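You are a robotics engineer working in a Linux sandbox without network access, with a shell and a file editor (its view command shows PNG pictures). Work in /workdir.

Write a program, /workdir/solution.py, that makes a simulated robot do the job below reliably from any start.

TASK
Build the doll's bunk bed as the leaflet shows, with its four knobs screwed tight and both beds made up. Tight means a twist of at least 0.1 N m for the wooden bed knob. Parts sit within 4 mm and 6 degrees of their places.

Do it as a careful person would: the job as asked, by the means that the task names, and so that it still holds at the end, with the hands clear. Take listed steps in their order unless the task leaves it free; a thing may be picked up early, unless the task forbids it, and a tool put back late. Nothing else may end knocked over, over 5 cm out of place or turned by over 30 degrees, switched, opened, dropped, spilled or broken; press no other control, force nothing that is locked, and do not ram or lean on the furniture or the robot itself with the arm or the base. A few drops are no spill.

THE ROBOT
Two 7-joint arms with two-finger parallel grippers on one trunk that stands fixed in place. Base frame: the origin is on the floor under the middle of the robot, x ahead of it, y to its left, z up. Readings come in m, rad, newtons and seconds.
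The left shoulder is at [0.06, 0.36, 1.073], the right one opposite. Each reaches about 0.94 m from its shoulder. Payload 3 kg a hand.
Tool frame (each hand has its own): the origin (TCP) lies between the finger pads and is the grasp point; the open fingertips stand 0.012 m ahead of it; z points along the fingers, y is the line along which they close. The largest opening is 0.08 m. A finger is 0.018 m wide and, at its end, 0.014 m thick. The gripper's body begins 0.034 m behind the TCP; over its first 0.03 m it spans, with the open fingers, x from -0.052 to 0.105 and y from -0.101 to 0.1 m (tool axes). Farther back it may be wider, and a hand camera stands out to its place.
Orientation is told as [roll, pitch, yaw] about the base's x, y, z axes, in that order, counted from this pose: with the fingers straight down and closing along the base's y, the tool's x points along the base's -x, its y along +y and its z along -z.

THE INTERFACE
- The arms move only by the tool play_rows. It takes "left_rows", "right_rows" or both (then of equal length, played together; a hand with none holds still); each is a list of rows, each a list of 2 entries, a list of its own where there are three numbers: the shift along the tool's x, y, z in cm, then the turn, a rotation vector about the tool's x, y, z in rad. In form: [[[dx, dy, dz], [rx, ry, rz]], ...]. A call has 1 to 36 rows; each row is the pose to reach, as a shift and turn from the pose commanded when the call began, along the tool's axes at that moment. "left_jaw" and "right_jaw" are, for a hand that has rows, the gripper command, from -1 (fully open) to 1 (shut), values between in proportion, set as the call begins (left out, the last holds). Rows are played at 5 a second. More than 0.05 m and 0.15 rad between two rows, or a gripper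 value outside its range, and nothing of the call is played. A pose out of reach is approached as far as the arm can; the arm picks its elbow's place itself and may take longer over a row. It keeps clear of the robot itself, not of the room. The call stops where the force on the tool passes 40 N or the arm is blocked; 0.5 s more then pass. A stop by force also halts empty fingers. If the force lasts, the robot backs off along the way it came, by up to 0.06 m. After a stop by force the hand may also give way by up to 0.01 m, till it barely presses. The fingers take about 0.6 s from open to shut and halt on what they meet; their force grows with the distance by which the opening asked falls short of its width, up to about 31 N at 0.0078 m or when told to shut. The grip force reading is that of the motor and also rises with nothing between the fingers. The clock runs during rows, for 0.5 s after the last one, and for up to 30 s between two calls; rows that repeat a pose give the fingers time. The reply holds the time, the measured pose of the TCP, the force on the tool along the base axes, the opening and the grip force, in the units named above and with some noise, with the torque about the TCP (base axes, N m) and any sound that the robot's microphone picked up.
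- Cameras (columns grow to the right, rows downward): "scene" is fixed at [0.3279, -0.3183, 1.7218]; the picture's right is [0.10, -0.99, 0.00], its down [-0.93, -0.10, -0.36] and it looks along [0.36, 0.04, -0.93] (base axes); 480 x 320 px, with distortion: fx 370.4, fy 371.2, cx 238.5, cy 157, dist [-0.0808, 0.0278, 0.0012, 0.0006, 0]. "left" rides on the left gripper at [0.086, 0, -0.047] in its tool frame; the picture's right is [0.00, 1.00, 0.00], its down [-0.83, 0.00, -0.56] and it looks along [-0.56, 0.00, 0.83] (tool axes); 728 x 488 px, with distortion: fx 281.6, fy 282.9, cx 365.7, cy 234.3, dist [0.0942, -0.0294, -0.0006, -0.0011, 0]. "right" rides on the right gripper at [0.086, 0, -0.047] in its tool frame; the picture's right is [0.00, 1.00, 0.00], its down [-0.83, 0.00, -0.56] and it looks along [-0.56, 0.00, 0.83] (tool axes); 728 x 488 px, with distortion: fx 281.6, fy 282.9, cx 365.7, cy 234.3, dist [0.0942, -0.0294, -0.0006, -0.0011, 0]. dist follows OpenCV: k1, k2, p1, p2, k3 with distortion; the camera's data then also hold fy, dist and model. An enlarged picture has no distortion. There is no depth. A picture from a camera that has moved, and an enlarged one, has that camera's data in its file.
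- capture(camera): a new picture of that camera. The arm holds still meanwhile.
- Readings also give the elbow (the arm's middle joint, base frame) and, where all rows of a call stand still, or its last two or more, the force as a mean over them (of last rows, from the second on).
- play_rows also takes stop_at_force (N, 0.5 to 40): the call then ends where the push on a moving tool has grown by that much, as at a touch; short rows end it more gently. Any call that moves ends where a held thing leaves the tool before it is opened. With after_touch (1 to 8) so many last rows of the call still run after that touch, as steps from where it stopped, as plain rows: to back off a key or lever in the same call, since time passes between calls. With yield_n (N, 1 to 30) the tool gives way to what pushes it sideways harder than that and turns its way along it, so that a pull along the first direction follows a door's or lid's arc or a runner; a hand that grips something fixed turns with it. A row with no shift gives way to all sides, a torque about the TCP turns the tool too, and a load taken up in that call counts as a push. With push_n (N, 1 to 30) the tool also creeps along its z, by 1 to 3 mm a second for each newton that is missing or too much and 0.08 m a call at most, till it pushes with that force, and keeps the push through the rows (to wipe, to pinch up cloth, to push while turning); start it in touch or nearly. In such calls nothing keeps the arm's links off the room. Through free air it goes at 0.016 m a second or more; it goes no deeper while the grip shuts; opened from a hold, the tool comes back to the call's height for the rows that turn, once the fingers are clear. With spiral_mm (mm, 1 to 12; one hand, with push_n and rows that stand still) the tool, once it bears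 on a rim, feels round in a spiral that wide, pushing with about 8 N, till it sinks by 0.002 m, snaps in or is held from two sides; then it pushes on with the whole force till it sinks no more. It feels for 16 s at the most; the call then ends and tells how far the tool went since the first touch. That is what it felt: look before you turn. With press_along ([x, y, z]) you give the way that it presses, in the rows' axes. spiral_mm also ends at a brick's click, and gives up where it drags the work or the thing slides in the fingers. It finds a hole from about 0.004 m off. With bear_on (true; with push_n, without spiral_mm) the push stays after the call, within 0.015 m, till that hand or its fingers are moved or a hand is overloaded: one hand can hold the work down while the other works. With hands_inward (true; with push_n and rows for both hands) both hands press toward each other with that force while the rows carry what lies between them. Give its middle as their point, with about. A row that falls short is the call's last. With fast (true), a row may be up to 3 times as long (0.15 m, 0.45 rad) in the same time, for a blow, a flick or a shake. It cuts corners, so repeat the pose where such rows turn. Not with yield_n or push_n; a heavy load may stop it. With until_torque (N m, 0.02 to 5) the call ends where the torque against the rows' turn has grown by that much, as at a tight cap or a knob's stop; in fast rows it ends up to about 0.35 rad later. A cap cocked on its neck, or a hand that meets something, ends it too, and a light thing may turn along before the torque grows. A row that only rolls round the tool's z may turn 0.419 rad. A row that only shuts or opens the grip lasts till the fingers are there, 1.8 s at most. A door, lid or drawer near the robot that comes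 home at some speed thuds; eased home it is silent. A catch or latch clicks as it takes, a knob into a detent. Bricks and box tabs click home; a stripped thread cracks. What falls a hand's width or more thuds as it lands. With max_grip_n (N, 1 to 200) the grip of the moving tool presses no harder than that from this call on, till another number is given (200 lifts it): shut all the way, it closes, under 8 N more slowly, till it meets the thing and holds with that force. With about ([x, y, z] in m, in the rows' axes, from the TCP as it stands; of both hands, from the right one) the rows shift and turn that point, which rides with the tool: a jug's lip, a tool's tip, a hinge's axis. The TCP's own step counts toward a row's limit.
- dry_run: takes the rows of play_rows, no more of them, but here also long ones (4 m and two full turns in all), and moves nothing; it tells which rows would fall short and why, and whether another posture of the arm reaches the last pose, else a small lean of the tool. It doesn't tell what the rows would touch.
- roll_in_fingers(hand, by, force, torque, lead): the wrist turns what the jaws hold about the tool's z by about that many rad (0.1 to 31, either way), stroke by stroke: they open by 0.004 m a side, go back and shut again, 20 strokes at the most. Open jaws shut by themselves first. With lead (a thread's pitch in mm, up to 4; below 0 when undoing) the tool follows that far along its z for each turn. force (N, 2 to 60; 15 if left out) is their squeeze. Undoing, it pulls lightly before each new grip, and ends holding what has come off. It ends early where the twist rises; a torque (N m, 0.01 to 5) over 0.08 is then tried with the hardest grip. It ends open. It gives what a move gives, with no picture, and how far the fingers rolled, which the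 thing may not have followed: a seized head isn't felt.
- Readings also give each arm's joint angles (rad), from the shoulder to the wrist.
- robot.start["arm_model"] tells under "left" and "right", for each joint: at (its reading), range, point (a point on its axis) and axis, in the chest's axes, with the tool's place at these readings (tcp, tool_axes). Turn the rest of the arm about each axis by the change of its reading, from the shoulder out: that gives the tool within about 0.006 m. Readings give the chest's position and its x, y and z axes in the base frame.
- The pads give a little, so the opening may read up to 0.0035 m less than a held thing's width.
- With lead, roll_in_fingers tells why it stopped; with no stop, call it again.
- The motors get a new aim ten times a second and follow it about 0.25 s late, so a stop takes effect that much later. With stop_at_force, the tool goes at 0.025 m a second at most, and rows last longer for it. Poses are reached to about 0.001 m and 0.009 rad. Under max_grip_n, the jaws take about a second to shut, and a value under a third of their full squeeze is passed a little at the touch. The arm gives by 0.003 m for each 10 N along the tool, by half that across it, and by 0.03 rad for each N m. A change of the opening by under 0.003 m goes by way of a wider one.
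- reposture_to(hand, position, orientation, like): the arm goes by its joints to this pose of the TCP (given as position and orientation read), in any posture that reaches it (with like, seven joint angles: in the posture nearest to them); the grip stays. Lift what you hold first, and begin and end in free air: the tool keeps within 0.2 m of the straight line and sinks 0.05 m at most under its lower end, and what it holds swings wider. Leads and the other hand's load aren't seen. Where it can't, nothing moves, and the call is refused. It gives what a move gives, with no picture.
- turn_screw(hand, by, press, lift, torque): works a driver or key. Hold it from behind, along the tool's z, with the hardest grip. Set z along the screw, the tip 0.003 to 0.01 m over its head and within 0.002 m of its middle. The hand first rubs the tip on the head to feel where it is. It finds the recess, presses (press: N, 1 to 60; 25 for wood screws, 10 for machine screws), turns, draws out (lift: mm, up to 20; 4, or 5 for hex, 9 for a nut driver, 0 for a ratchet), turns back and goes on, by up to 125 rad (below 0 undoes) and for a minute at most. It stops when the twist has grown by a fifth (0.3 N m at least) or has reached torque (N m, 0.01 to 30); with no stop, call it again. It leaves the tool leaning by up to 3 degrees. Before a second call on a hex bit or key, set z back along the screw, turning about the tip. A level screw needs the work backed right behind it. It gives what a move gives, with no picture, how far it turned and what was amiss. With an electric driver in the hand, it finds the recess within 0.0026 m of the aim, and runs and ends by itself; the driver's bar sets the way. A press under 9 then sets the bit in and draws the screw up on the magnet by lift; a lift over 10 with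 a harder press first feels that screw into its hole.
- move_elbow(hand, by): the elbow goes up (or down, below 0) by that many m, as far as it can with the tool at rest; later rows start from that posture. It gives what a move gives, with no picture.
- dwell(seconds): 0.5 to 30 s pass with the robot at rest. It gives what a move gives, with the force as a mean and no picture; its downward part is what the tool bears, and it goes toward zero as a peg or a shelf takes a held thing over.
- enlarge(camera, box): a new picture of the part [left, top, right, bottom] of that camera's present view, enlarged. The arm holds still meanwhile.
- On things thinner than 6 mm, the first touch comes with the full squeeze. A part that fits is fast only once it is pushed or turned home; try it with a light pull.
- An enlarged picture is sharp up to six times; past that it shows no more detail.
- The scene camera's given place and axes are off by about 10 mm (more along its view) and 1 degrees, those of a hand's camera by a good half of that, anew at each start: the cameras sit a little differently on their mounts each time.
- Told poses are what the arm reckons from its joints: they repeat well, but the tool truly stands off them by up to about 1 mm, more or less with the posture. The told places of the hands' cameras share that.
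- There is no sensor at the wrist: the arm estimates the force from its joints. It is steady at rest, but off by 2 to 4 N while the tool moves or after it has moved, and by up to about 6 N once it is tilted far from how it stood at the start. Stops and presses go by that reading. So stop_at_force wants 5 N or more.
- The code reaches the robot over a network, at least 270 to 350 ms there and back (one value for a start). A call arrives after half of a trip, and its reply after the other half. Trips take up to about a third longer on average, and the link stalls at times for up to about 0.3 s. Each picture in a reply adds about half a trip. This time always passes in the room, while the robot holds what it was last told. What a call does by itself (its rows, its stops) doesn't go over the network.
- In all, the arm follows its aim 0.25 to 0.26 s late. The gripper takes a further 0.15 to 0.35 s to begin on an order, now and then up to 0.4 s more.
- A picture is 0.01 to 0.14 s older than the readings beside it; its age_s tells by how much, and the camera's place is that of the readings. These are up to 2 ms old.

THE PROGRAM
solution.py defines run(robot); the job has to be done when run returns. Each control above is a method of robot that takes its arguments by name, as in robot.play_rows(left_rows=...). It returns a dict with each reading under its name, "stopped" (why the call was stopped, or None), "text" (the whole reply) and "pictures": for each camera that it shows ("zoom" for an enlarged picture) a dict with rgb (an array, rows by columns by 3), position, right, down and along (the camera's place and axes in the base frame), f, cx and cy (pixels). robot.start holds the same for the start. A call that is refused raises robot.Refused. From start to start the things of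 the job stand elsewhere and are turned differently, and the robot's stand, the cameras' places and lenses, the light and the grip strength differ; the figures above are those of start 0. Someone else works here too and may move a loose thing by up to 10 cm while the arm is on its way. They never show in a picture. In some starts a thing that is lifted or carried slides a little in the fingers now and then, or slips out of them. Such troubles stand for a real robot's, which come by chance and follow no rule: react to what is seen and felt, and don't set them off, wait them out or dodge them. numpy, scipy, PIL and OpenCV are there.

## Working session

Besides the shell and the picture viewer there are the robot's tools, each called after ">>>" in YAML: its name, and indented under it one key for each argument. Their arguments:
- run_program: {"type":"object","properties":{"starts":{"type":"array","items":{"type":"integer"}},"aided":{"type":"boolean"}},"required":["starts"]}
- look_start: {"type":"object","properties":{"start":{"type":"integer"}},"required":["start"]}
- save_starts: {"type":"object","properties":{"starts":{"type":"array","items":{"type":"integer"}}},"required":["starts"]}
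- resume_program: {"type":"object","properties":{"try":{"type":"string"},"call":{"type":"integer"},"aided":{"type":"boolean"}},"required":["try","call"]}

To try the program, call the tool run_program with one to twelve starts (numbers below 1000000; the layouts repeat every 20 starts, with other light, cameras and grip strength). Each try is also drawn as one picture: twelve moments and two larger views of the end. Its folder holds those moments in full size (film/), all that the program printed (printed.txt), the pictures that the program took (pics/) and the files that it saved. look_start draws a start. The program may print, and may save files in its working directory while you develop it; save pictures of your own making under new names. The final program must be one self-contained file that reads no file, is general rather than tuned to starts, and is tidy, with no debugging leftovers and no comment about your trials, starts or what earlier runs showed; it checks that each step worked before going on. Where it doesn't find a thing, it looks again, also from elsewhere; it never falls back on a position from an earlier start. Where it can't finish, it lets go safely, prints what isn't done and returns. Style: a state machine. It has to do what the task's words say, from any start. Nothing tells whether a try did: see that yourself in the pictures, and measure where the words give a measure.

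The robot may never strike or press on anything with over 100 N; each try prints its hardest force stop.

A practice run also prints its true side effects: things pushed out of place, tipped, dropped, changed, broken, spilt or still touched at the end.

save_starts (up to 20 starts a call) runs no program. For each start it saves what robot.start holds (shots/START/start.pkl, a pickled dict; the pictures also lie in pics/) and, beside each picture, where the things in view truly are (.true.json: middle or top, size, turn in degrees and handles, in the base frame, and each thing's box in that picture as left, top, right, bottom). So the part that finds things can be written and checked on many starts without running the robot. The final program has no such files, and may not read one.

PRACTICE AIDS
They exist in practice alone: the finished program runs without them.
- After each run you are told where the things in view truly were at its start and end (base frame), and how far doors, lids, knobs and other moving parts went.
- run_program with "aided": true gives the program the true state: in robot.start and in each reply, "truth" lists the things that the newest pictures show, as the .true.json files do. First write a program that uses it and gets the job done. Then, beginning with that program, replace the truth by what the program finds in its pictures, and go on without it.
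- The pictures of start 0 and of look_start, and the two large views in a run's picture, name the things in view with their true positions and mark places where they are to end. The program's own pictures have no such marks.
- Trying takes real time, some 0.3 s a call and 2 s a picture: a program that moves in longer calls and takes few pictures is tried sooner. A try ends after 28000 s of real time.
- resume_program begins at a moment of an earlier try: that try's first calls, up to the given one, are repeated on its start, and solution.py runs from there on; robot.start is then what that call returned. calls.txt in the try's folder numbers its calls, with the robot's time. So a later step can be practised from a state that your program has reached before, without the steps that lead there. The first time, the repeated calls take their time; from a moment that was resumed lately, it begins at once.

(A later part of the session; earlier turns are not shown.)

```bash
cd /workdir && cat src/d_job.py | sed -n 340,660p; cat src/z_dev.py
```

```text
        self.steps = [step for step in self.steps if step.base is not BOARD]
        if self.slack_knobs and self.step.kind is not KNOB:
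            return self.tighten_knobs
        if not self.steps:
            return self.inspect
        if not self.candidates():
            return self.survey
        for part in self.candidates():
            route = self.route(part)
            if route:
                return self.begin(part, *route)
        return self.clear_way

    def clear_way(self):
        """Sets aside a loose part that leaves the fingers no room at the one that is needed."""
        for part, other in itertools.product(self.candidates(), self.loose):
            near = difference(part.pose, other.pose)[0] < part.model.radius + other.model.radius + 40
            if other is not part and near and not other.holder and self.route(part, without=other):
                relief = Relief(self.board, [thing for thing in self.standing if thing is not other])
                for aside in Relief(self.board, self.standing).set_downs(other.kind):
                    route = plan_set_down(self.right, relief, other.kind, other.pose, aside)
                    if route:
                        return self.begin(other, *route)
        raise Trouble(f"there is no way to take the {self.step.kind.name}")

    def begin(self, part, move, end):
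        self.part, self.move = part, move
        if not np.allclose(end, self.goal):
            self.steps.insert(0, Step(part.kind, BOARD, inverse(self.board.pose) @ end))
        return self.approach

    def approach(self):
        """Goes over the part and looks whether it is still there."""
        part, expected = self.part, self.part.pose
        self.travel(self.right, part.pose @ self.move.hold @ self.move.skew @ BACK_OFF, 28, self.move.opening)
        if self.follow_part([self.look()], part) < (0.55 if part.holder or self.tries else 0.8):
            raise Trouble(f"the {part.kind.name} is not where it was")
        distance, angle = difference(expected, part.pose)
        return self.grasp if distance < 6 and angle < 6 else self.choose

    def grasp(self):
        arm, part = self.right, self.part
        pick = part.pose @ self.move.hold @ self.move.skew
        behind = pick @ BACK_OFF
        arm.move(raised(behind, max(0, arm.pose[2, 3] - behind[2, 3] - 10)))
        if arm.feel_to(behind, pick) and difference(arm.pose, pick)[0] > 3:
            raise Trouble(f"the fingers met something over the {part.kind.name}")
        arm.set_fingers(0, max_grip_n=part.kind.squeeze)
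        if abs(arm.opening - self.move.width + 0.7) > 2.5:
            self.let_go(self.move.opening)
            raise Trouble(f"the fingers missed the {part.kind.name}")
        grip = self.move.skew @ inverse(arm.pose) @ part.pose
        self.grip = shift(y=-place(grip, self.move.point)[1]) @ grip
        self.loose.remove(part)
        part.holder = None
        arm.move(raised(arm.pose, 30), stride=10)
        return self.carry

    def let_go(self, opening):
        arm = self.right
        arm.set_fingers(opening)
        self.grip = None
        if lean(arm.pose) > 10:
            arm.move(arm.pose @ BACK_OFF, stride=4)

    def put_pose(self, height=0.0):
        """The tool's pose that has the held part at its goal, or some height above it."""
        return raised(self.goal @ self.move.twin @ inverse(self.grip), height)

    def carry(self):
        self.still_held()
        aside = self.step.stand_off * (-1 if self.move.point[1] > 0 else 1) * self.goal[:3, 1]
        self.travel(self.right, shift(*aside) @ self.put_pose(self.step.depth + 6), gap=8)
        return self.align

    def align(self):
        """Brings the part just over its place, by looking at both in the same picture."""
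        arm, step = self.right, self.step
        for _ in range(4):
            self.still_held()
            views = [self.look()]
            self.follow_held(views)
            if step.base is not BOARD:
                if self.follow_bed(views, self.base(step.base), self.goal[:3, 3]) < (0.55 if self.tries else 0.65):
                    raise Trouble("the bed is not where it was")
            over = self.put_pose(step.depth + 6)
            distance, angle = difference(arm.pose, over)
            if distance < 5 and angle < 3:
                return self.seat
            height = max(arm.pose[2, 3] - over[2, 3], 0)
            arm.move(raised(over, height), stride=15)
            if height > 2 and arm.feel_to(over):
                raise Trouble(f"the {self.part.kind.name} met something over its place")
            if step.stand_off:
                return self.seat
        raise Trouble(f"the {self.part.kind.name} does not come to rest over its place")

    def seat(self):
        arm, step = self.right, self.step
        room = arm.clearance(Relief(self.board, self.standing), self.put_pose(), hand_points(self.move.parting))
        short = np.clip(FINGER_GAP + 1 - room, 0, step.kind.fall)
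        over, firm = self.put_pose(step.depth + 3), (step.pegged or step.kind is KNOB) and not short
        arm.follow(arm.path(arm.pose, over, 2.0) + arm.path(over, self.put_pose(-3 if firm else short), 4.0),
                   stop_at_force=6)
        for feeling_round in ({}, {"spiral_mm": 4 if self.tries else 2.5}):
            if step.pegged and arm.pose[2, 3] > self.put_pose(short + 2.5)[2, 3]:
                arm.press(9, rows=10, **feeling_round)
        self.still_held()
        if arm.pose[2, 3] > self.put_pose(max(short + 2.5, 3, step.depth / 2))[2, 3]:
            raise Trouble(f"the {step.kind.name} does not go in")
        return self.run_down if step.kind is KNOB and step.base is not BOARD else self.release

    def run_down(self):
        """Screws the knob most of the way down, which takes too little twist to move the bed."""
        arm = self.right
        arm.roll(arm.attitude(arm.pose)[2] + WRIST_RANGE, STROKE_SINK + 0.5)
        for _ in range(FREE_STROKES - 1):
            arm.roll(-STROKE, wait=3, lift=self.goal[2, 3] + 12 - arm.pose[2, 3], opening=KNOB_OPENING)
            if arm.roll(STROKE, STROKE_SINK, wait=3, opening=0):
                break
        return self.release

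    def release(self):
        part = self.part
        part.pose = self.goal @ self.move.twin
        (self.loose if self.step.base is BOARD else self.built).append(part)
        self.let_go(self.move.parting)
        self.rise(self.right)
        if self.step.base is not BOARD:
            return self.check
        self.loose.remove(part)
        self.tries += 1
        return self.survey if self.tries < MOST_TRIES else self.give_up

    def sits_right(self, views, part, step):
        """Fits a part that was put in its place; a pegged one that is near enough counts as being there exactly."""
        pegged = step.pegged or part.kind is KNOB
        goal = raised(self.base(step.base).pose @ step.place, -FREE_STROKES * STROKE_SINK * (part.kind is KNOB))
        part.pose = expected = min((goal @ twin for twin in part.model.twins),
                                   key=lambda pose: difference(pose, part.pose)[1])
        freedom, reach = ((1, 1, 2, 1, 1, 3), 3) if pegged else ((5, 5, 3, 3, 3, 5), 6)
        support = fit(views, self.scene, [part], freedom, reach)
        distance, angle = difference(expected, part.pose)
        if support < 0.55 or distance > (4.5 if part.kind is KNOB else 3) or angle > 4:
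            return False
        if pegged:
            part.pose = expected
        return True

    def take_back(self, part):
        self.built.remove(part)
        self.loose.append(part)
        self.part = part
        raise Trouble(f"the {part.kind.name} does not sit right")

    def check(self):
        """Looks whether the part sits as it should, and if it seems not to, again from farther off."""
        part, step = self.part, self.step
        views = [self.look()]
        if self.follow_bed(views, self.base(step.base), part.pose[:3, 3]) < 0.55 or not self.sits_right(views, part, step):
            views = self.bed_views()
            self.check_bed(views)
            if not self.sits_right(views, part, step):
                self.take_back(part)
        if part.kind is KNOB:
            self.slack_knobs.append((part, step))
        self.placed.append((part, self.steps.pop(0)))
        self.tries = 0
        return self.choose

    def inspect(self):
        """Looks at the finished bed from two sides; what is out of place on the top bunk is done again."""
        views = self.bed_views()
        self.check_bed(views)
        for part, step in self.placed[::-1]:
            if step.base is UPPER_FRAME and part.kind is not KNOB and not self.sits_right(views, part, step):
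                self.placed.remove((part, step))
                self.steps.append(step)
                self.take_back(part)
        return self.finish

    # -- states: tightening

    def hold_bed(self, arm, end):
        """Presses on the rail at the head end (-1) or the foot end (1), leaning away from the other hand."""
        frame = self.base(UPPER_FRAME)
        touch = frame.pose @ tool_pose((81.6 * end, 0, 29), 90 + 90 * end, -20)
        self.travel(arm, touch, 10, opening=0)
        if arm is self.right:
            before = frame.pose
            if self.follow_bed([self.look()], frame, frame.pose[:3, 3]) < 0.6:
                raise Trouble("the bed is not where it was")
            touch = frame.pose @ inverse(before) @ touch
        if not arm.feel_to(raised(touch, -6), force=6) or difference(arm.pose, touch)[0] > 5:
            raise Trouble(f"the {arm.side} hand does not feel the bed")
        arm.press(10, rows=6, bear_on=True)

    def take_knob(self, arm, point, wrist, squeeze):
        """Lets go of a knob, turns the wrist back and grips it anew."""
        arm.roll(arm.attitude(arm.pose)[2] - wrist, wait=3, lift=2, opening=KNOB_OPENING)
        arm.move(arm.upright(point, wrist))
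        arm.set_fingers(0, max_grip_n=squeeze)
        if abs(arm.opening - 21.3) > 2.5:
            raise Trouble("the fingers missed a knob")

    def is_tight(self, arm, point):
        self.take_knob(arm, point, 0, FIRM_SQUEEZE)
        reply = arm.call("roll_in_fingers", hand=arm.side, by=1.0, force=FIRM_SQUEEZE, torque=TIGHT)
        return "rose to the torque" in (reply["stopped"] or "")

    def tighten(self, arm, knob, step):
        """Screws a knob down till the lightly shut fingers slip, and then tight.

        On its way down it drags its post round as far as the socket lets it. So it is backed off once, which drags
        the post the other way; the post is set square, and pressed down while the knob is tightened.
        """
        frame = self.base(UPPER_FRAME)
        over_seat = *step.place[:2, 3], KNOB_SEAT + 17.5
        self.travel(arm, arm.upright(place(frame.pose, over_seat), WRIST_RANGE), 10, KNOB_OPENING + 6)
        if arm is self.right:
            self.follow_bed([self.look()], frame, place(frame.pose, over_seat))
        point = place(frame.pose, over_seat)
        grip = arm.upright(point, WRIST_RANGE)
        arm.move(raised(grip, arm.pose[2, 3] - grip[2, 3] - 4))
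        if arm.feel_to(grip) and difference(arm.pose, grip)[0] > 3:
            raise Trouble("the fingers met something over a knob")
        for strokes in (4, 2, 2):
            for _ in range(strokes):
                self.take_knob(arm, point, WRIST_RANGE, LIGHT_SQUEEZE)
                arm.roll(STROKE, STROKE_SINK)
            self.take_knob(arm, point, 30, FIRM_SQUEEZE)
            arm.roll(-BACK_TURN, stride=8)
            arm.roll(POST_PLAY, stride=2.1)
            arm.play([(0, 0, 4.5, 0, 0, 0)])
            arm.roll(BACK_TURN + 30, stride=8)
            if self.is_tight(arm, point):
                knob.pose = frame.pose @ shift(*step.place[:2, 3], KNOB_SEAT)
                return
        raise Trouble("a knob does not get tight")

    def tighten_knobs(self):
        """One hand keeps the bed from turning while the other tightens the two knobs at the far end."""
        for worker, helper, end in ((self.right, self.left, 1), (self.left, self.right, -1)):
            knobs = [(knob, step) for knob, step in self.slack_knobs if step.place[0, 3] * end > 0]
            if not knobs:
                continue
            self.travel(self.right, self.right.upright(place(self.base(UPPER_FRAME).pose, (130, 0, 70)), 90))
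            try:
                self.hold_bed(helper, -end)
                for knob, step in knobs:
                    self.tighten(worker, knob, step)
                    self.slack_knobs.remove((knob, step))
            finally:
                worker.set_fingers(KNOB_OPENING)
                self.rise(worker)
                self.rise(helper)
        self.park(self.left)
        self.tries = 0
        return self.choose

    # -- states: trouble, and the end

    def recover(self):
        arm = self.right
        if not self.built:
            return self.find_board
        if self.grip is not None and arm.holds(self.move.width):
            self.rise(arm)
            self.check_bed(self.overview())
            return self.carry
        if self.grip is not None:
            below = Relief(self.board, self.standing).gap(arm.pose @ self.grip, self.part.model.points)
            self.part.pose, self.grip = raised(arm.pose @ self.grip, -max(below, 0)), None
        arm.set_fingers(min(arm.opening + 8, 80))
        self.rise(arm)
        self.park(self.left)
        return self.survey

    def put_down(self):
        """Lowers the held part on to a free place, or if the arm gets to none, on to what is under it."""
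        arm = self.right
        corners = place(arm.pose @ self.grip, self.part.model.corners)
        foot = *corners.mean(0)[:2], corners[:, 2].min()
        for spot in Relief(self.board, self.standing).free_places(5):
            down = shift(*(spot[:3, 3] - foot)) @ arm.pose
            if arm.reaches(down) and arm.reaches(raised(down, 100)):
                with suppress(Trouble):
                    self.travel(arm, down)
                break
        height = place(arm.pose @ self.grip, self.part.model.corners)[:, 2].min() - self.board.pose[2, 3]
        arm.feel_to(raised(arm.pose, -height), force=6)
        self.let_go(self.move.opening)

    def give_up(self):
        print("Not done:", ", ".join([step.kind.name for step in self.steps if step.base is not BOARD]
                                     + ["tightening a knob"] * len(self.slack_knobs) or ["the last check"]))
        if self.grip is not None and self.right.holds(self.move.width):
            with suppress(Trouble):
                self.put_down()
        for arm in (self.left, self.right):
            with suppress(Trouble):
                self.park(arm)

    def finish(self):
        self.park(self.right)
        print("The bunk bed is built.")


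def run(robot):
    Job(robot).run()


# ======================================================== development only
import pickle, time, os, sys, traceback
np.set_printoptions(precision=1, suppress=True, linewidth=220)
KINDS={k.name:k for k in (BOARD,LOWER_FRAME,UPPER_FRAME,MATTRESS,BLUE_PILLOW,PURPLE_PILLOW,POST,KNOB,LADDER,GUARD_RAIL)}
BP=shift(647,-222.5,729)@turn(z=-45)
def rel(p,base=None):
    q=inverse(BP if base is None else base)@p; return np.r_[q[:3,3],rotation_vector(q)]
LOG=open('log.txt','w'); TRUTH=open('truth.pkl','wb'); DEV={'n':0,'job':None,'pic':0,'fit':0,'truth':None}
def log(*a): print(*a,file=LOG,flush=True)
def pack(t): 
    if t is None: return None
    name=t.kind.name if t.kind else next(('H',k.name) for k in KINDS.values() if k.holder is t.model)
    return (name,t.pose)
def pstep(s): return LEAFLET.index(s) if s in LEAFLET else (s.kind.name,s.place)
def ustep(s): return LEAFLET[s] if isinstance(s,int) else Step(KINDS[s[0]],BOARD,s[1])
def dump(job,state):
    things=[job.board]+job.standing+([job.part] if job.part and job.part not in job.standing else [])
    ix=lambda t: None if t is None else things.index(t)
    d=dict(state=state,things=[pack(t) for t in things],holder=[ix(t.holder) if t else None for t in things],holders=[ix(t) for t in job.holders],loose=[ix(t) for t in job.loose],built=[ix(t) for t in job.built],
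       part=ix(job.part),steps=[pstep(s) for s in job.steps],slack=[(ix(k),pstep(s)) for k,s in job.slack_knobs],placed=[(ix(k),pstep(s)) for k,s in job.placed],grip=job.grip,move=None if job.move is None else dict(job.move.__dict__),
       corr=job.right.correction,gains=job.right.gains,readings={k:v for k,v in job.right.readings.items() if k not in('pictures','truth')},tries=job.tries,n=DEV['n'],extra={k:v for k,v in job.__dict__.items() if isinstance(v,(int,float,bool,str))})
    return d
def restore(job,d):
    T=[Thing(KINDS[n[1]].holder,p) if isinstance(n,tuple) else Thing(KINDS[n].model,p,KINDS[n]) for n,p in d['things']]
    for t,h in zip(T,d['holder']): t.holder=None if h is None else T[h]
    job.board=T[0]; job.holders,job.loose,job.built=([T[i] for i in d[k]] for k in('holders','loose','built'))
    job.part=None if d['part'] is None else T[d['part']]; job.steps=[ustep(s) for s in d['steps']]; job.slack_knobs=[(T[k],ustep(s)) for k,s in d['slack']]
    job.placed=[(T[k],ustep(s)) for k,s in d.get('placed',[])]
    job.grip=d['grip']; job.move=None if d['move'] is None else Move(**{'skew':np.eye(4),**d['move']}); job.right.correction=d['corr']; job.right.gains=d['gains']; job.__dict__.update(d['extra']); DEV['n']=d['n']
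_call=Arm.call
def call(self,control,**a):
    DEV['n']+=1
    try: r=_call(self,control,**a)
    except Trouble as e: log('   REFUSED',e); raise
    tr=''
    if 'truth' in r:
        T=DEV['truth']=r['truth']; T=T['things'] if isinstance(T,dict) else T; job=DEV['job']
        pickle.dump((DEV['n'],r.get('t'),T),TRUTH); TRUTH.flush()
        if job.grip is not None and self is job.right and control=='capture':
            c=place(self.pose@job.grip,job.part.model.middle); sz=np.ptp(job.part.model.corners,axis=0).max()
            C=[x for x in T if 'centre' in x and abs(1000*max(x['size'])-sz)<4]
            if C:
                x=min(C,key=lambda x:np.linalg.norm(1000*np.array(x['centre'])-c))
                log('      TRUE held',x['name'],'off in tool',(1000*np.array(x['centre'])-c)@self.pose[:3,:3],'tilt',x.get('tilt'),'yaw',x.get('yaw'))
        if job.slack_knobs and job.steps[0].kind is not KNOB:
            def near(name):
                C=[x for x in T if name in x['name'] and 'centre' in x]
                return min(C,key=lambda x:np.linalg.norm(1000*np.array(x['centre'][:2])-self.pose[:2,3]))['yaw'] if C else np.nan
            tr='post/knob %.0f/%.0f fr %.0f'%(near('post')-near('upper'),(near('knob')-near('upper')+180)%360-180,near('upper'))
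    if control not in('capture','enlarge'):
        ex=[l[:150] for l in r['text'].split('\n') if not l.startswith(('stops so far','left_','right_','chest','t:','right joints','left joints','stopped')) and l.strip()]
        rows=a.get(self.side+'_rows',[])
        log(f"   #{DEV['n']} t={r.get('t')} {self.side[0]} {control if control!='play_rows' else len(rows)}",{k:(round(v,2) if isinstance(v,float) else v) for k,v in a.items() if not k.endswith('rows') and k!='press_along'},rel(self.pose)[:3],'wr',round(self.attitude(self.pose)[2]),'q7',r[self.side+'_joint angles'][6],'w',round(self.opening,1),'g',r[self.side+'_finger_force'],'F',r[self.side+'_ft_force'],'Tz',r[self.side+'_torque'][2],tr,(r['stopped'] or '')[:130],ex or '')
    return r
Arm.call=call
_view=Arm.view
def view(self,picture):
    v=_view(self,picture); v.n=DEV['n']; v.raw=picture; v.tool=self.pose; v.opening=self.opening
    pickle.dump(dict(pic={**picture,'rgb':cv2.imencode('.png',picture['rgb'])[1]},tool=self.pose,opening=self.opening,truth=DEV['truth']),open(f'v{v.n:03d}.pkl','wb'))
    return v
Arm.view=view
def mark(v,scene,things):
    im=getattr(v,'drawn',None)
    if im is None: im=v.drawn=np.ascontiguousarray(v.rgb.clip(0,255).astype(np.uint8))
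    o=outline(v,scene+[x for x in things if x not in scene],things)
    if len(o[0]):
        off,tr,den=match_edges(v,*o,0.4)
        for p,d,w,x in zip(v.project(o[0])[0],off,tr,den):
            cv2.circle(im,tuple(np.round(p*16).astype(int)),12,(0,255,0) if w>0.2 and abs(d)<1.5 else (255,0,0) if x else (255,255,0),-1,cv2.LINE_AA,4)
    cv2.imwrite(f'v{v.n:03d}.jpg',im[::-1,::-1,::-1])
_fit=fit
def fit(views,scene,things,*a,**k):
    p0=things[0].pose; s=_fit(views,scene,things,*a,**k)
    if things[0].kind:
        who=sys._getframe(1).f_code.co_name; t=things[0]; job=DEV['job']
        log(f'      fit {who} {t.kind.name} v{[v.n for v in views]} sup {s:.2f}',rel(t.pose),'moved',rel(t.pose,p0))
        if len(views)<3:
            for v in views: mark(v,scene,things)
    return s
_fh=Job.follow_held
def follow_held(self,views):
    g=self.grip; s=_fh(self,views); c=self.part.model.middle
    log(f'      held {self.part.kind.name} v{[v.n for v in views]} sup {s:.2f}',rel(self.part.pose),'slid',place(self.grip,c)-place(g,c),rotation_vector(self.grip@inverse(g)))
    v=views[0]; scr=v.screens.pop(); mark(v,self.scene,[self.part]); v.screens.append(scr); return s
Job.follow_held=follow_held
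_bm=best_match
def best_match(views,scene,model,plan,*a,**k):
    r=_bm(views,scene,model,plan,*a,**k)
    log('      match',next((x.name for x in KINDS.values() if x.model is model),'composite'),round(r[0],2),round(r[1],2),rel(r[2])); return r
_fl=find_lying
def find_lying(views,scene,kind,plan):
    p=_fl(views,scene,kind,plan); log('      lying',kind.name,None if p is None else rel(p)); return p
_cal=calibrate
def calibrate(*a):
    r=_cal(*a); log('      calibrate',rel(r[0],np.eye(4)),rel(r[1]),round(r[2],2)); return r
RESUME=None; STOP=None
def run(robot):
    start=robot.start
    class R:
        Refused=robot.Refused
        def __getattr__(s,k): return getattr(robot,k)
    r=R(); d=None
    if RESUME and start.get('t',1)>0:
        d=pickle.load(open(RESUME,'rb')); r.start={**d['readings'],**{k:v for k,v in start.items() if k!='pictures'},'pictures':{}}
    job=DEV['job']=Job(r)
    if d: restore(job,d)
    for name in 'find_board calibrate_camera survey choose approach grasp carry align seat run_down release check tighten_knobs recover give_up finish inspect clear_way'.split():
        if not hasattr(job,name): continue
        def wrap(f,name):
            def g():
                log(f"== {name} after call {DEV['n']} step {job.steps[0].kind.name if job.steps else None}/{len(job.steps)} cpu {time.process_time():.0f}")
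                if job.built: pickle.dump(dump(job,name),open(f"s{DEV['n']:03d}_{name}.pkl",'wb'))
                if STOP and STOP(job,name): return None
                try: return f()
                except Trouble as e: log('TROUBLE',e); raise
            g.__name__=name; return g
        setattr(job,name,wrap(getattr(job,name),name))
    if d: job.find_board_,job.find_board=job.find_board,getattr(job,d['state'])
    try: job.run()
    except Exception: log(traceback.format_exc()); raise
    print('t',job.right.readings['t'],'calls',DEV['n'],'cpu',round(time.process_time()))
```

```bash
cd /workdir && cat src/b_vision.py
```

```text
# ---------------------------------------------------------------- colours

# log(red / green) and log(blue / green) of the board, white paint, bare wood and the two pillows
CHROMAS = np.array([(-0.35, -0.24), (0.04, -0.07), (0.22, -0.37), (-0.36, 0.40), (0.19, 0.21)], np.float32)
# how far each of those five speaks for each colour of a shape
SHOWS_AS = np.zeros((UNKNOWN + 1, 5), np.float32)
SHOWS_AS[[GREEN, WHITE, WOOD, BLUE, PURPLE], range(5)] = 1
SHOWS_AS[[BLUE, PURPLE], WHITE] = 0.3
SHOWS_AS[METAL] = 0.3, 1, 0.3, 0.3, 0.3
SHOWS_AS[CLOTH] = 0, 1, 0.4, 1, 0.7
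SHOWS_AS[[HOLE, ROBOT, UNKNOWN]] = 1


def chroma(rgb):
    return np.log((rgb[..., ::2] + 3) / (rgb[..., 1:2] + 3))


def colour_odds(rgb):
    """For each pixel the likelihood of the five chromas; dark pixels are less certain."""
    spread = 0.09 ** 2 + (3.5 / (rgb.mean(-1, keepdims=True) + 3)) ** 2
    odds = np.exp(-((chroma(rgb)[..., None, :] - CHROMAS) ** 2).sum(-1) / (2 * spread))
    return odds / (odds.sum(-1, keepdims=True) + 0.01)


def white_balance(rgb):
    """The gains that give the board its own colour, or None where too little of it shows."""
    pixels = rgb[::4, ::4].reshape(-1, 3)
    cast = chroma(pixels[pixels[:, 1] > 40]) - CHROMAS[GREEN]
    green = np.linalg.norm(cast, axis=1) < 0.18
    if green.sum() < 0.03 * len(pixels):
        return None
    red, blue = np.exp(-np.median(cast[green], axis=0))
    return np.array([red, 1, blue], np.float32)


# ---------------------------------------------------------------- pictures

class View:
    """A picture without distortion or colour cast, the camera's pose, and what of the robot stands in it."""

    def __init__(self, picture, correction=np.eye(4), gains=1.0, screens=()):
        rgb = np.ascontiguousarray(picture["rgb"])
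        lens = np.array([[picture["f"], 0, picture["cx"]], [0, picture.get("fy", picture["f"]), picture["cy"]],
                         [0, 0, 1]], float)
        self.raw_lens = lens, np.array(picture.get("dist", np.zeros(5)), float)
        if "dist" in picture:
            lens = cv2.getOptimalNewCameraMatrix(*self.raw_lens, rgb.shape[1::-1], 0)[0]
            rgb = cv2.undistort(rgb, *self.raw_lens, None, lens)
        self.focus, self.centre = lens.diagonal()[:2], lens[:2, 2]
        rgb = cv2.GaussianBlur(rgb.astype(np.float32), (0, 0), 0.7)
        own_gains = white_balance(rgb)
        self.gains = gains if own_gains is None else own_gains
        self.rgb = rgb * self.gains
        self.size = np.array(rgb.shape[1::-1])
        self.told = shift(*(1000 * np.array(picture["position"])))
        axes = np.column_stack([picture["right"], picture["down"], picture["along"]])
        self.told[:3, :3] = Rotation.from_matrix(axes).as_matrix()
        self.pose = self.told @ correction
        self.screens = list(screens)
        self._odds = None

    @property
    def odds(self):
        if self._odds is None:
            self._odds = colour_odds(self.rgb)
        return self._odds

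    def project(self, points):
        """The pixels of points, and their depths."""
        local = place(inverse(self.pose), points)
        return local[..., :2] / np.maximum(local[..., 2:], 1e-3) * self.focus + self.centre, local[..., 2]

    def raw_pixels(self, points):
        """The pixels of points in the picture as it came."""
        rays = self.rays(self.project(points)[0].clip(0, self.size)) @ self.pose[:3, :3]
        return cv2.projectPoints(rays, np.zeros(3), np.zeros(3), *self.raw_lens)[0].reshape(-1, 2)

    def rays(self, pixels):
        local = np.column_stack([(pixels - self.centre) / self.focus, np.ones(len(pixels))])
        return unit(local @ self.pose[:3, :3].T)

    def holds(self, pixels, margin=3):
        return ((pixels > margin) & (pixels < self.size - 1 - margin)).all(-1)

    def first_hits(self, pixels, things):
        """What the pixels should show: the distance, the thing's number (-1 for none) and the colour."""
        eye, rays = self.pose[:3, 3], self.rays(pixels)
        distance = np.full(len(rays), np.inf)
        owner, colour = np.full(len(rays), -1), np.full(len(rays), UNKNOWN)
        for number, thing in enumerate([*things, *self.screens]):
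            towards = place(thing.pose, thing.model.middle) - eye
            near = np.flatnonzero(np.linalg.norm(np.cross(rays, towards), axis=1) < thing.model.radius)
            if len(near):
                reach, shape = thing.model.cast(place(inverse(thing.pose), eye), rays[near] @ thing.pose[:3, :3])
                first = reach < distance[near]
                near = near[first]
                distance[near], owner[near], colour[near] = reach[first], number, thing.model.colours[shape[first]]
        return distance, owner, colour

    def surprise(self, things, colours):
        """At half size: how much better each of these colours explains a pixel than the things, or failing those its
        wider surroundings, do; and the distance to the things."""
        odds = self.odds[::2, ::2]
        pixels = 2.0 * np.indices(odds.shape[:2])[::-1].reshape(2, -1).T
        distance, _, due = (values.reshape(odds.shape[:2]) for values in self.first_hits(pixels, things))
        around = cv2.medianBlur(self.rgb[::2, ::2].clip(0, 255).astype(np.uint8), 25).astype(np.float32)
        around = cv2.dilate(colour_odds(around), np.ones((21, 21)))
        usual = (odds * np.where((due == UNKNOWN)[..., None], around, SHOWS_AS[due])).sum(-1)
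        usual[due == CLOTH] /= 2
        return (np.log((odds @ SHOWS_AS[colours].T + 0.1) / (usual[..., None] + 0.1)),
                np.minimum(distance, 9999).astype(np.float32))

    def free_of(self, things):
        """A mask of the pixels that none of these things, nor the robot, covers."""
        mask = np.ones(self.size[::-1], np.float32)
        for thing in [*things, *self.screens]:
            for shape in thing.model.shapes:
                pixels, depth = self.project(place(thing.pose, shape.corners))
                if depth.min() > 1:
                    cv2.fillConvexPoly(mask, cv2.convexHull(pixels.clip(-2e4, 2e4).astype(np.int32)), 0)
        return mask


def resample(image, pixels):
    return cv2.remap(image, pixels.clip(-9, 9999).astype(np.float32), None, cv2.INTER_LINEAR)


# ---------------------------------------------------------------- fitting a model to the edges in a picture

def outline(view, scene, things, spacing=5.0):
    """Points on the borders of things that should show as a change of colour.

    Returns the points, their outward normals in the picture, and the colours inside and outside.
    """
    samples = []
    for thing in things:
        for shape in thing.model.shapes:
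            corners = place(thing.pose, shape.corners)
            pixels, depth = view.project(corners)
            if depth.min() < 15:
                continue
            start = cv2.convexHull(pixels.astype(np.float32), returnPoints=False).ravel()
            end = np.roll(start, -1)
            lengths = np.linalg.norm(pixels[end] - pixels[start], axis=1)
            along = np.arange(spacing / 2, lengths.sum(), spacing)
            side = np.searchsorted(np.cumsum(lengths), along)
            a, b = start[side], end[side]
            share = 1 - (np.cumsum(lengths)[side] - along) / lengths[side]
            share = share / depth[b] / ((1 - share) / depth[a] + share / depth[b])
            normals = unit(pixels[b] - pixels[a])[:, ::-1] * (1, -1)
            samples.append(np.column_stack([corners[a] + share[:, None] * (corners[b] - corners[a]), normals,
                                            np.tile((shape.colour, scene.index(thing)), (len(a), 1))]))
    samples = np.vstack(samples) if samples else np.zeros((0, 7))
    samples = samples[view.holds(view.project(samples[:, :3])[0], 5)]
    points, normals, (colour, owner) = samples[:, :3], samples[:, 3:5], samples[:, 5:].T.astype(int)
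    pixels = view.project(points)[0]
    _, inner_owner, inner = view.first_hits(pixels - 1.2 * normals, scene)
    outer, beyond = (view.first_hits(pixels + k * normals, scene)[2] for k in (1.2, 3.5))
    keep = (inner_owner == owner) & (inner == colour) & (outer == beyond) & ~np.isin(outer, (ROBOT, HOLE))
    keep &= outer != colour
    return points[keep], normals[keep], inner[keep], outer[keep]


def match_edges(view, points, normals, inner, outer, reach):
    """Seeks the likeliest edge within reach of each outline point.

    Returns its offset in pixels, the trust in it, and whether the colours at the point speak against an edge there.
    """
    pixels, depth = view.project(points)
    spread = np.clip(reach * view.focus[0] / depth, 1.5, 24)[:, None]
    steps = np.arange(-int(2 * spread.max()) - 5, int(2 * spread.max()) + 6)
    line = pixels[:, None] + steps[None, :, None] * normals[:, None]
    sideways = normals[:, None, ::-1] * (1.5, -1.5)
    rgb = sum(resample(view.rgb, line + k * sideways) for k in (-1, 0, 1)) / 3
    odds = colour_odds(rgb)
    like_inner, like_outer = (np.einsum("nsk,nk->ns", odds, SHOWS_AS[c]) for c in (inner, outer))
    like_outer = np.where((outer == UNKNOWN)[:, None], 1 - 0.6 * like_inner, like_outer)
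    light = rgb.mean(-1)

    def at(values, offset):
        return values[:, 4 + offset:len(steps) - 4 + offset]

    def side(values, sign):
        return (at(values, 2 * sign) + at(values, 3 * sign)) / 2

    before, jump, after = (np.linalg.norm(at(rgb, k + 1) - at(rgb, k - 1), axis=-1) for k in (-1, 0, 1))
    agrees = np.where((inner == HOLE)[:, None], side(light, -1) < 0.85 * side(light, 1), side(like_inner, -1))
    trust = agrees * side(like_outer, 1) * jump / (jump + 3 + 0.04 * at(light, 0))
    denied = np.minimum(agrees, side(like_outer, 1))[:, len(steps) // 2 - 4] < 0.1
    trust *= (jump >= before) & (jump > after) & at(view.holds(line), 0)
    best = (trust * np.exp(-0.5 * (steps[4:-4] / spread) ** 2)).argmax(1)
    before, jump, after, trust = (v[np.arange(len(best)), best] for v in (before, jump, after, trust))
    offset = steps[4:-4][best] + np.clip((after - before) / (2 * (2 * jump - before - after) + 1e-6), -0.5, 0.5)
    return offset, trust, denied


ON_A_LEVEL = (20, 20, 0, 0, 0, 10)


def fit(views, scene, things, freedom=ON_A_LEVEL, reach=3.0, pivot=None):
    """Moves things, as one body, onto their edges in the views.

    freedom is how far they may be off, along and about the pivot's axes (mm and degrees; by default the base's
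    axes at the first thing). Returns the share of the expected outline that was found, a half if none is in view.
    """
    scene = scene + [thing for thing in things if thing not in scene]
    pivot = shift(*things[0].pose[:3, 3]) if pivot is None else pivot
    held_at = [inverse(pivot) @ thing.pose for thing in things]
    freedom, step, support = np.array(freedom, float), np.zeros(6), 0.5
    for reach in np.geomspace(reach, 0.4, 5):
        moved, rows = pivot @ nudge(step), []
        for view in views:
            points, normals, inner, outer = outline(view, scene, things)
            if len(points) < 5:
                continue
            offset, trust, denied = match_edges(view, points, normals, inner, outer, reach)
            pixels, depth = view.project(points)
            across = np.column_stack([normals, -(normals * (pixels - view.centre) / view.focus).sum(1)])
            pixel_size = depth / view.focus[0] / np.linalg.norm(across, axis=1)
            across = unit(across) @ view.pose[:3, :3].T
            lever = np.radians(np.cross(points - moved[:3, 3], across))
            rows.append(np.column_stack([across @ pivot[:3, :3], lever @ pivot[:3, :3], offset * pixel_size,
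                                         trust, np.hypot(0.5 * pixel_size, 0.2), denied]))
        if not rows:
            break
        rows = np.vstack(rows)
        slopes, (gap, trust, noise, denied) = rows[:, :6] * freedom, rows[:, 6:].T
        change = np.zeros(6)
        for tolerance in np.geomspace(reach, reach / 4, 4):
            weight = trust / (3 * noise) ** 2 / (1 + ((gap - slopes @ change) / (tolerance + noise)) ** 2) ** 2
            change = np.linalg.solve(slopes.T @ (weight[:, None] * slopes) + np.eye(6),
                                     slopes.T @ (weight * gap) - step / np.maximum(freedom, 1e-9))
        step = step + change * freedom
        found = (trust > 0.2) & (np.abs(gap - slopes @ change) < 3 * noise)
        support = (np.where(found, 1, 0.6 * (1 - denied)).sum() + 2) / (len(gap) + 4)
        for thing, local in zip(things, held_at):
            thing.pose = pivot @ nudge(step) @ local
    return support


def colours_on(views, scene, thing, points):
    """The colours that points of a thing show in those views in which they are not hidden, and the colours due."""
    scene = [thing] + [other for other in scene if other is not thing]
    points, shown, due = place(thing.pose, points), [], []
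    for view in views:
        pixels = view.project(points)[0]
        distance, owner, colour = view.first_hits(pixels, scene)
        seen = view.holds(pixels) & (owner == 0) & (distance > np.linalg.norm(points - view.pose[:3, 3], axis=1) - 1.5)
        shown.append(resample(view.rgb, pixels[None])[0, seen])
        due.append(colour[seen])
    return np.vstack(shown), np.concatenate(due)


def likeness(views, scene, thing):
    """How far a thing shows the colours that it should, from 0 to 1."""
    shown, due = colours_on(views, scene, thing, thing.model.points[::7])
    return (colour_odds(shown) * SHOWS_AS[due]).sum() / (len(due) + 10)


# ---------------------------------------------------------------- searching for a model

CELL = 2.0
FRINGE = 60


class Plan:
    """The views as seen from above, level by level, over a rectangle about a level pose."""

    def __init__(self, views, pose, half_size, known=()):
        self.views, self.pose = views, pose
        cells = [int(half / CELL) + FRINGE for half in half_size]
        self.grid = np.stack(np.meshgrid(*(CELL * np.arange(-n, n + 1) for n in cells)), -1)
        self.masks = [view.free_of(known) for view in views]
        self.layers = {}

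    def layer(self, height, colour, absent):
        """How well the views agree that this colour is, or that it is not, at each place of a level."""
        key = height, colour
        if key not in self.layers:
            points = place(self.pose, np.dstack([self.grid, np.full(self.grid.shape[:2], height)]))
            likes, seen = [], []
            for view, mask in zip(self.views, self.masks):
                pixels = view.project(points)[0]
                seen.append(resample(mask, pixels))
                likes.append(resample(view.odds @ SHOWS_AS[colour], pixels))
            likes, seen = np.array(likes), np.array(seen)
            present = ((likes * seen).sum(0) + 0.004) / (seen.sum(0) + 0.01)
            self.layers[key] = present, np.maximum((1 - likes) * seen, 0.5 * (1 - seen)).max(0)
        return self.layers[key][absent]


def template(model, rest):
    """Groups of points that should, and that should not, show a colour where the model rests like this."""
    def from_above(points):
        origins = place(inverse(rest), np.column_stack([points[:, :2], np.full(len(points), 500)]))
        distance, shape = model.cast(origins, np.tile(-rest[2, :3], (len(points), 1)))
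        return 500 - distance, np.where(np.isfinite(distance), model.colours[shape], UNKNOWN)

    def few(points, count):
        return points[np.random.default_rng(0).permutation(len(points))[:count]]

    groups = []
    for colour in sorted(set(model.colours) - {HOLE, METAL}):
        inside = [s.surface(4.0) + 1.5 * unit(s.corners.mean(0) - s.surface(4.0)) for s in model.shapes
                  if s.colour == colour]
        inside = few(place(rest, np.vstack(inside)), 4000)
        inside = inside[np.unique(np.round(inside / 4), axis=0, return_index=True)[1]]
        inside = inside[from_above(inside)[1] == colour]
        if len(inside) < 20:
            continue
        groups.append((few(inside, 70), colour, False))
        around = inside + 7 * np.column_stack([unit(np.random.default_rng(1).normal(size=(len(inside), 2))),
                                               np.zeros(len(inside))])
        beside = [from_above(around + (x, y, 0))[1] != colour for x in (-2, 2) for y in (-2, 2)]
        groups.append((few(around[np.all(beside, axis=0)], 50), colour, True))
    return groups


def search(plan, model, rest=np.eye(4), headings=(0, 360), count=4):
    """The best few poses of a model on the plan, as (score, pose)."""
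    groups = template(model, rest)
    extent = max(np.linalg.norm(points[:, :2], axis=1).max() for points, _, _ in groups)
    grid = plan.grid[FRINGE:-FRINGE, FRINGE:-FRINGE]
    rows, columns = grid.shape[:2]
    best, best_heading = np.zeros((rows, columns), np.float32), np.zeros((rows, columns))
    for angle in np.arange(*headings, np.degrees(4.0 / extent)):
        score = np.ones((rows, columns), np.float32)
        for points, colour, absent in groups:
            total = np.zeros((rows, columns), np.float32)
            for x, y, z in place(turn(z=angle), points):
                i, j = FRINGE + round(y / CELL), FRINGE + round(x / CELL)
                total += plan.layer(5 * round(z / 5), colour, absent)[i:i + rows, j:j + columns]
            score *= total / len(points)
        best_heading[score > best] = angle
        best = np.maximum(best, score)
    found = []
    for _ in range(count):
        i, j = np.unravel_index(best.argmax(), best.shape)
        found.append((float(best[i, j]) ** (2 / len(groups)),
                      plan.pose @ shift(*grid[i, j]) @ turn(z=best_heading[i, j]) @ rest))
        cv2.circle(best, (int(j), int(i)), int(np.clip(extent, 14, 24) / CELL), 0, -1)
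    return found


def best_match(views, scene, model, plan, rest=np.eye(4), headings=(0, 360), freedom=ON_A_LEVEL):
    """The pose on the plan at which both colours and edges fit a model best, as (quality, support, pose)."""
    matches = []
    for score, pose in search(plan, model, rest, headings):
        thing = Thing(model, pose)
        support = fit(views, scene, [thing], freedom, reach=4)
        matches.append((score * support, support, thing.pose))
    return max(matches, key=lambda match: match[0])


VOXEL = 3.0


class Traces:
    """Voxel by voxel, how far the views speak for the colours of a part that the known things do not explain."""

    LOW, HIGH = np.array([-470, -210, -12]), np.array([470, 260, 200])

    def __init__(self, views, scene, pose, model):
        self.pose, self.model, self.random = pose, model, np.random.default_rng(0)
        colours = model.colours[model.distance(model.points).argmin(1)]
        some = self.random.permutation(np.flatnonzero(~np.isin(colours, (HOLE, METAL))))[:120]
        self.points = model.points[some] - model.middle
        self.arms = np.sqrt((self.points ** 2).sum(1, keepdims=True) - self.points ** 2).max(0)
        colours, self.channels = np.unique(colours[some], return_inverse=True)
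        self.main = np.bincount(self.channels).argmax()
        halo = self.random.choice(model.points, 600) + 7 * unit(self.random.normal(size=(600, 3)))
        self.halo = halo[model.distance(halo).min(1) > 3.5][:80] - model.middle
        self.grid = np.stack(np.meshgrid(*map(np.arange, self.LOW, self.HIGH, [VOXEL] * 3), indexing="ij"), -1)
        voxels = place(pose, self.grid).reshape(len(self.grid), -1, 3)
        evidence, hidden = 0, True
        for view in views:
            surprise, distance = view.surprise(scene, colours)
            pixels = view.project(voxels)[0] / 2
            seen = resample(distance, pixels) > np.linalg.norm(voxels - view.pose[:3, 3], axis=-1) - VOXEL / 2
            evidence = evidence + np.atleast_3d(resample(surprise, pixels)) * seen[..., None] / len(views)
            hidden = hidden & ~seen
        self.evidence = (evidence - hidden[..., None]).reshape(*self.grid.shape[:3], -1)

    def values(self, poses, points, channels):
        cells = (points @ poses[..., :3, :3].swapaxes(-1, -2) + poses[..., None, :3, 3] - self.LOW) / VOXEL + 0.5
        cells = cells.astype(int).clip(0, np.array(self.grid.shape[:3]) - 1)
        return self.evidence[cells[..., 0], cells[..., 1], cells[..., 2], channels]

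    def scores(self, poses, every=1):
        """How well the part would fill the traces, with its middle at these poses on the grid."""
        on = self.values(poses, self.points[::every], self.channels[::every])
        return on.mean(-1) - 0.7 * np.maximum(self.values(poses, self.halo[::every], self.main), 0).mean(-1)

    def score(self, pose):
        return self.scores(inverse(self.pose) @ pose @ shift(*self.model.middle))

    def search(self, rests, count=10, tries=80000, climbers=300):
        """The best few poses: the part is tossed on the traces at random, and the best throws are improved."""
        random, weights = self.random, np.maximum(self.evidence[..., self.main], 1e-3).ravel().astype(float) ** 2
        spots = self.grid.reshape(-1, 3)[random.choice(len(weights), tries, p=weights / weights.sum())]
        poses = (nudge(np.column_stack([spots, np.outer(random.uniform(0, 360, tries), Z)]))
                 @ nudge(random.normal(0, (0, 0, 0, 20, 20, 0), (tries, 6))) @ random.choice(rests, tries))
        on_spot = random.choice(self.points[self.channels == self.main], tries)
        poses[:, :3, 3] = spots - np.einsum("nij,nj->ni", poses[:, :3, :3], on_spot)
        poses = poses[self.scores(poses, 3).argsort()[-climbers:]]
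        for spread in np.geomspace(10, 1, 24):
            steps = random.normal(0, spread, (climbers, 16, 6)) * random.integers(0, 2, (climbers, 16, 6))
            steps[:, 0] = 0
            poses = poses[:, None] @ nudge(steps * (1, 1, 1, *np.degrees(1 / self.arms)))
            poses = poses[np.arange(climbers), self.scores(poses).argmax(1)]
        found, corners = [], self.model.corners
        for pose in self.pose @ poses[np.argsort(-self.scores(poses))] @ shift(*-self.model.middle):
            if len(found) < count and all(np.abs(place(pose @ twin, corners) - place(other, corners)).max() > 8
                                          for other in found for twin in self.model.twins):
                found.append(pose)
        return found


def find_lying(views, scene, kind, plan):
    """The pose of a part that lies on the board or, failing that, in any way on or beside things; or None."""
    level = []
    for rest in kind.rests:
        quality, support, pose = best_match(views, scene, kind.model, plan, rest, kind.headings(rest))
        bonus = 0.05 if rest[2, 2] > 0.99 else 0        # in doubt, it stands the right way up
        level.append((quality + 2 * bonus, support + bonus, pose))
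        if quality > 0.7 and support > 0.9:
            break
    quality, support, pose = max(level, key=lambda match: match[0])
    if quality > 0.55 and support > 0.85:
        return pose
    traces = Traces(views, scene, plan.pose, kind.model)

    def judged(guess):
        part = Thing(kind.model, guess)
        return rated(fit(views, scene, [part], (10, 10, 6, 12, 12, 12), reach=5), part)

    def rated(support, part):
        return (support - 0.5) * likeness(views, scene, part) * (traces.score(part.pose) > 0.15), part.pose

    matches = [judged(guess) for guess in traces.search([np.eye(4), *kind.rests])]
    middle = max(matches, key=lambda match: match[0])[1] @ shift(*kind.model.middle)
    matches += [judged(middle @ turn(*axis * angle) @ shift(*-kind.model.middle))
                for axis, size in zip(np.eye(3), traces.arms) for angle in np.degrees([-4, 4] / size)]
    quality, pose = max(*matches, rated(support + 0.03, Thing(kind.model, pose)), key=lambda match: match[0])
    return settled(kind, pose, plan.pose[2, 3]) if quality > 0.24 else None


def settled(kind, pose, level):
    """The pose in which a part lies on a level, if that is hardly different; otherwise the pose as it is."""
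    model = kind.model
    for rest, twin in itertools.product(kind.rests, model.twins):
        lying = shift(*place(pose, model.middle)[:2], level) @ model.resting(
            towards_z((pose @ twin)[:3, :3] @ rest[2, :3]) @ shift(*-pose[:3, 3]) @ pose)
        if np.abs(place(lying, model.corners) - place(pose, model.corners)).max() < 4.5:
            return lying
    return pose


def patterning(views, scene, mattress):
    """Above 0 where the top of a mattress shows its pattern, below 0 where it shows plain."""
    points = mattress.model.points
    colours = chroma(colours_on(views, scene, mattress, points[points[:, 2] > points[:, 2].max() - 0.1])[0])
    if not len(colours):
        return 0
    return (np.linalg.norm(colours - np.median(colours, axis=0), axis=1) > 0.15).sum() - 0.07 * len(colours)


def search_board(views):
    """The rough pose of the green board, its x along its length and its y away from the robot; and a score."""
    cell = 15.0
    grid = np.stack(np.meshgrid(np.arange(0, 1300, cell), np.arange(-1000, 1000, cell)), -1)
    offsets = np.stack(np.meshgrid(*[np.arange(-35, 36) * cell] * 2), -1)
    kernels = []
    for angle in range(-90, 90, 5):
        beyond = (np.abs(offsets @ turn(z=angle)[:2, :2]) - BOARD_HALF).max(-1)
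        kernels.append((angle, (beyond < 0).astype(np.float32), ((beyond > 15) & (beyond < 100)).astype(np.float32)))
    best = (-np.inf, None)
    for height in range(500, 1000, 15):
        points = np.dstack([grid, np.full(grid.shape[:2], height)])
        green, seen = 0, 0
        for view in views:
            pixels = view.project(points)[0]
            green = green + resample(view.odds[..., GREEN] * (view.rgb[..., 1] > 25), pixels)
            seen = seen + view.holds(pixels).astype(np.float32)
        for angle, inside, around in kernels:
            score = (cv2.filter2D(green - 0.1 * seen, -1, inside, borderType=cv2.BORDER_CONSTANT)
                     - 2 * cv2.filter2D(green, -1, around, borderType=cv2.BORDER_CONSTANT)) / inside.sum()
            i, j = np.unravel_index(score.argmax(), score.shape)
            if score[i, j] > best[0]:
                best = score[i, j], shift(*grid[i, j], height) @ turn(z=angle)
    score, pose = best
    return score, pose if pose[:2, 1] @ pose[:2, 3] > 0 else pose @ turn(z=180)


def calibrate(sightings, frame_pose):
    """The camera's true place on its mount, and the pose of the lower frame that it saw.

    Each sighting is a view and the pose that the frame seemed to have in it.
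    """
    marks = np.array([(x, y, z) for x, y in CORNERS for z in (20, 40)], float)
    seen = [place(inverse(view.pose) @ pose, marks) for view, pose in sightings]

    def unpack(x):
        return nudge(x[:6]), frame_pose @ shift(*x[6:9]) @ turn(z=x[9])

    def misfit(x):
        correction, pose = unpack(x)
        errors = [x[:6] / (8, 8, 8, 0.8, 0.8, 0.8) / 4]
        for (view, _), there in zip(sightings, seen):
            here = place(inverse(view.told @ correction) @ pose, marks)
            errors.append(200 * (unit(here) - unit(there)).ravel())
        return np.concatenate(errors)

    result = least_squares(misfit, np.zeros(10), loss="soft_l1")
    return *unpack(result.x), np.sqrt(np.mean(result.fun[6:] ** 2))
```

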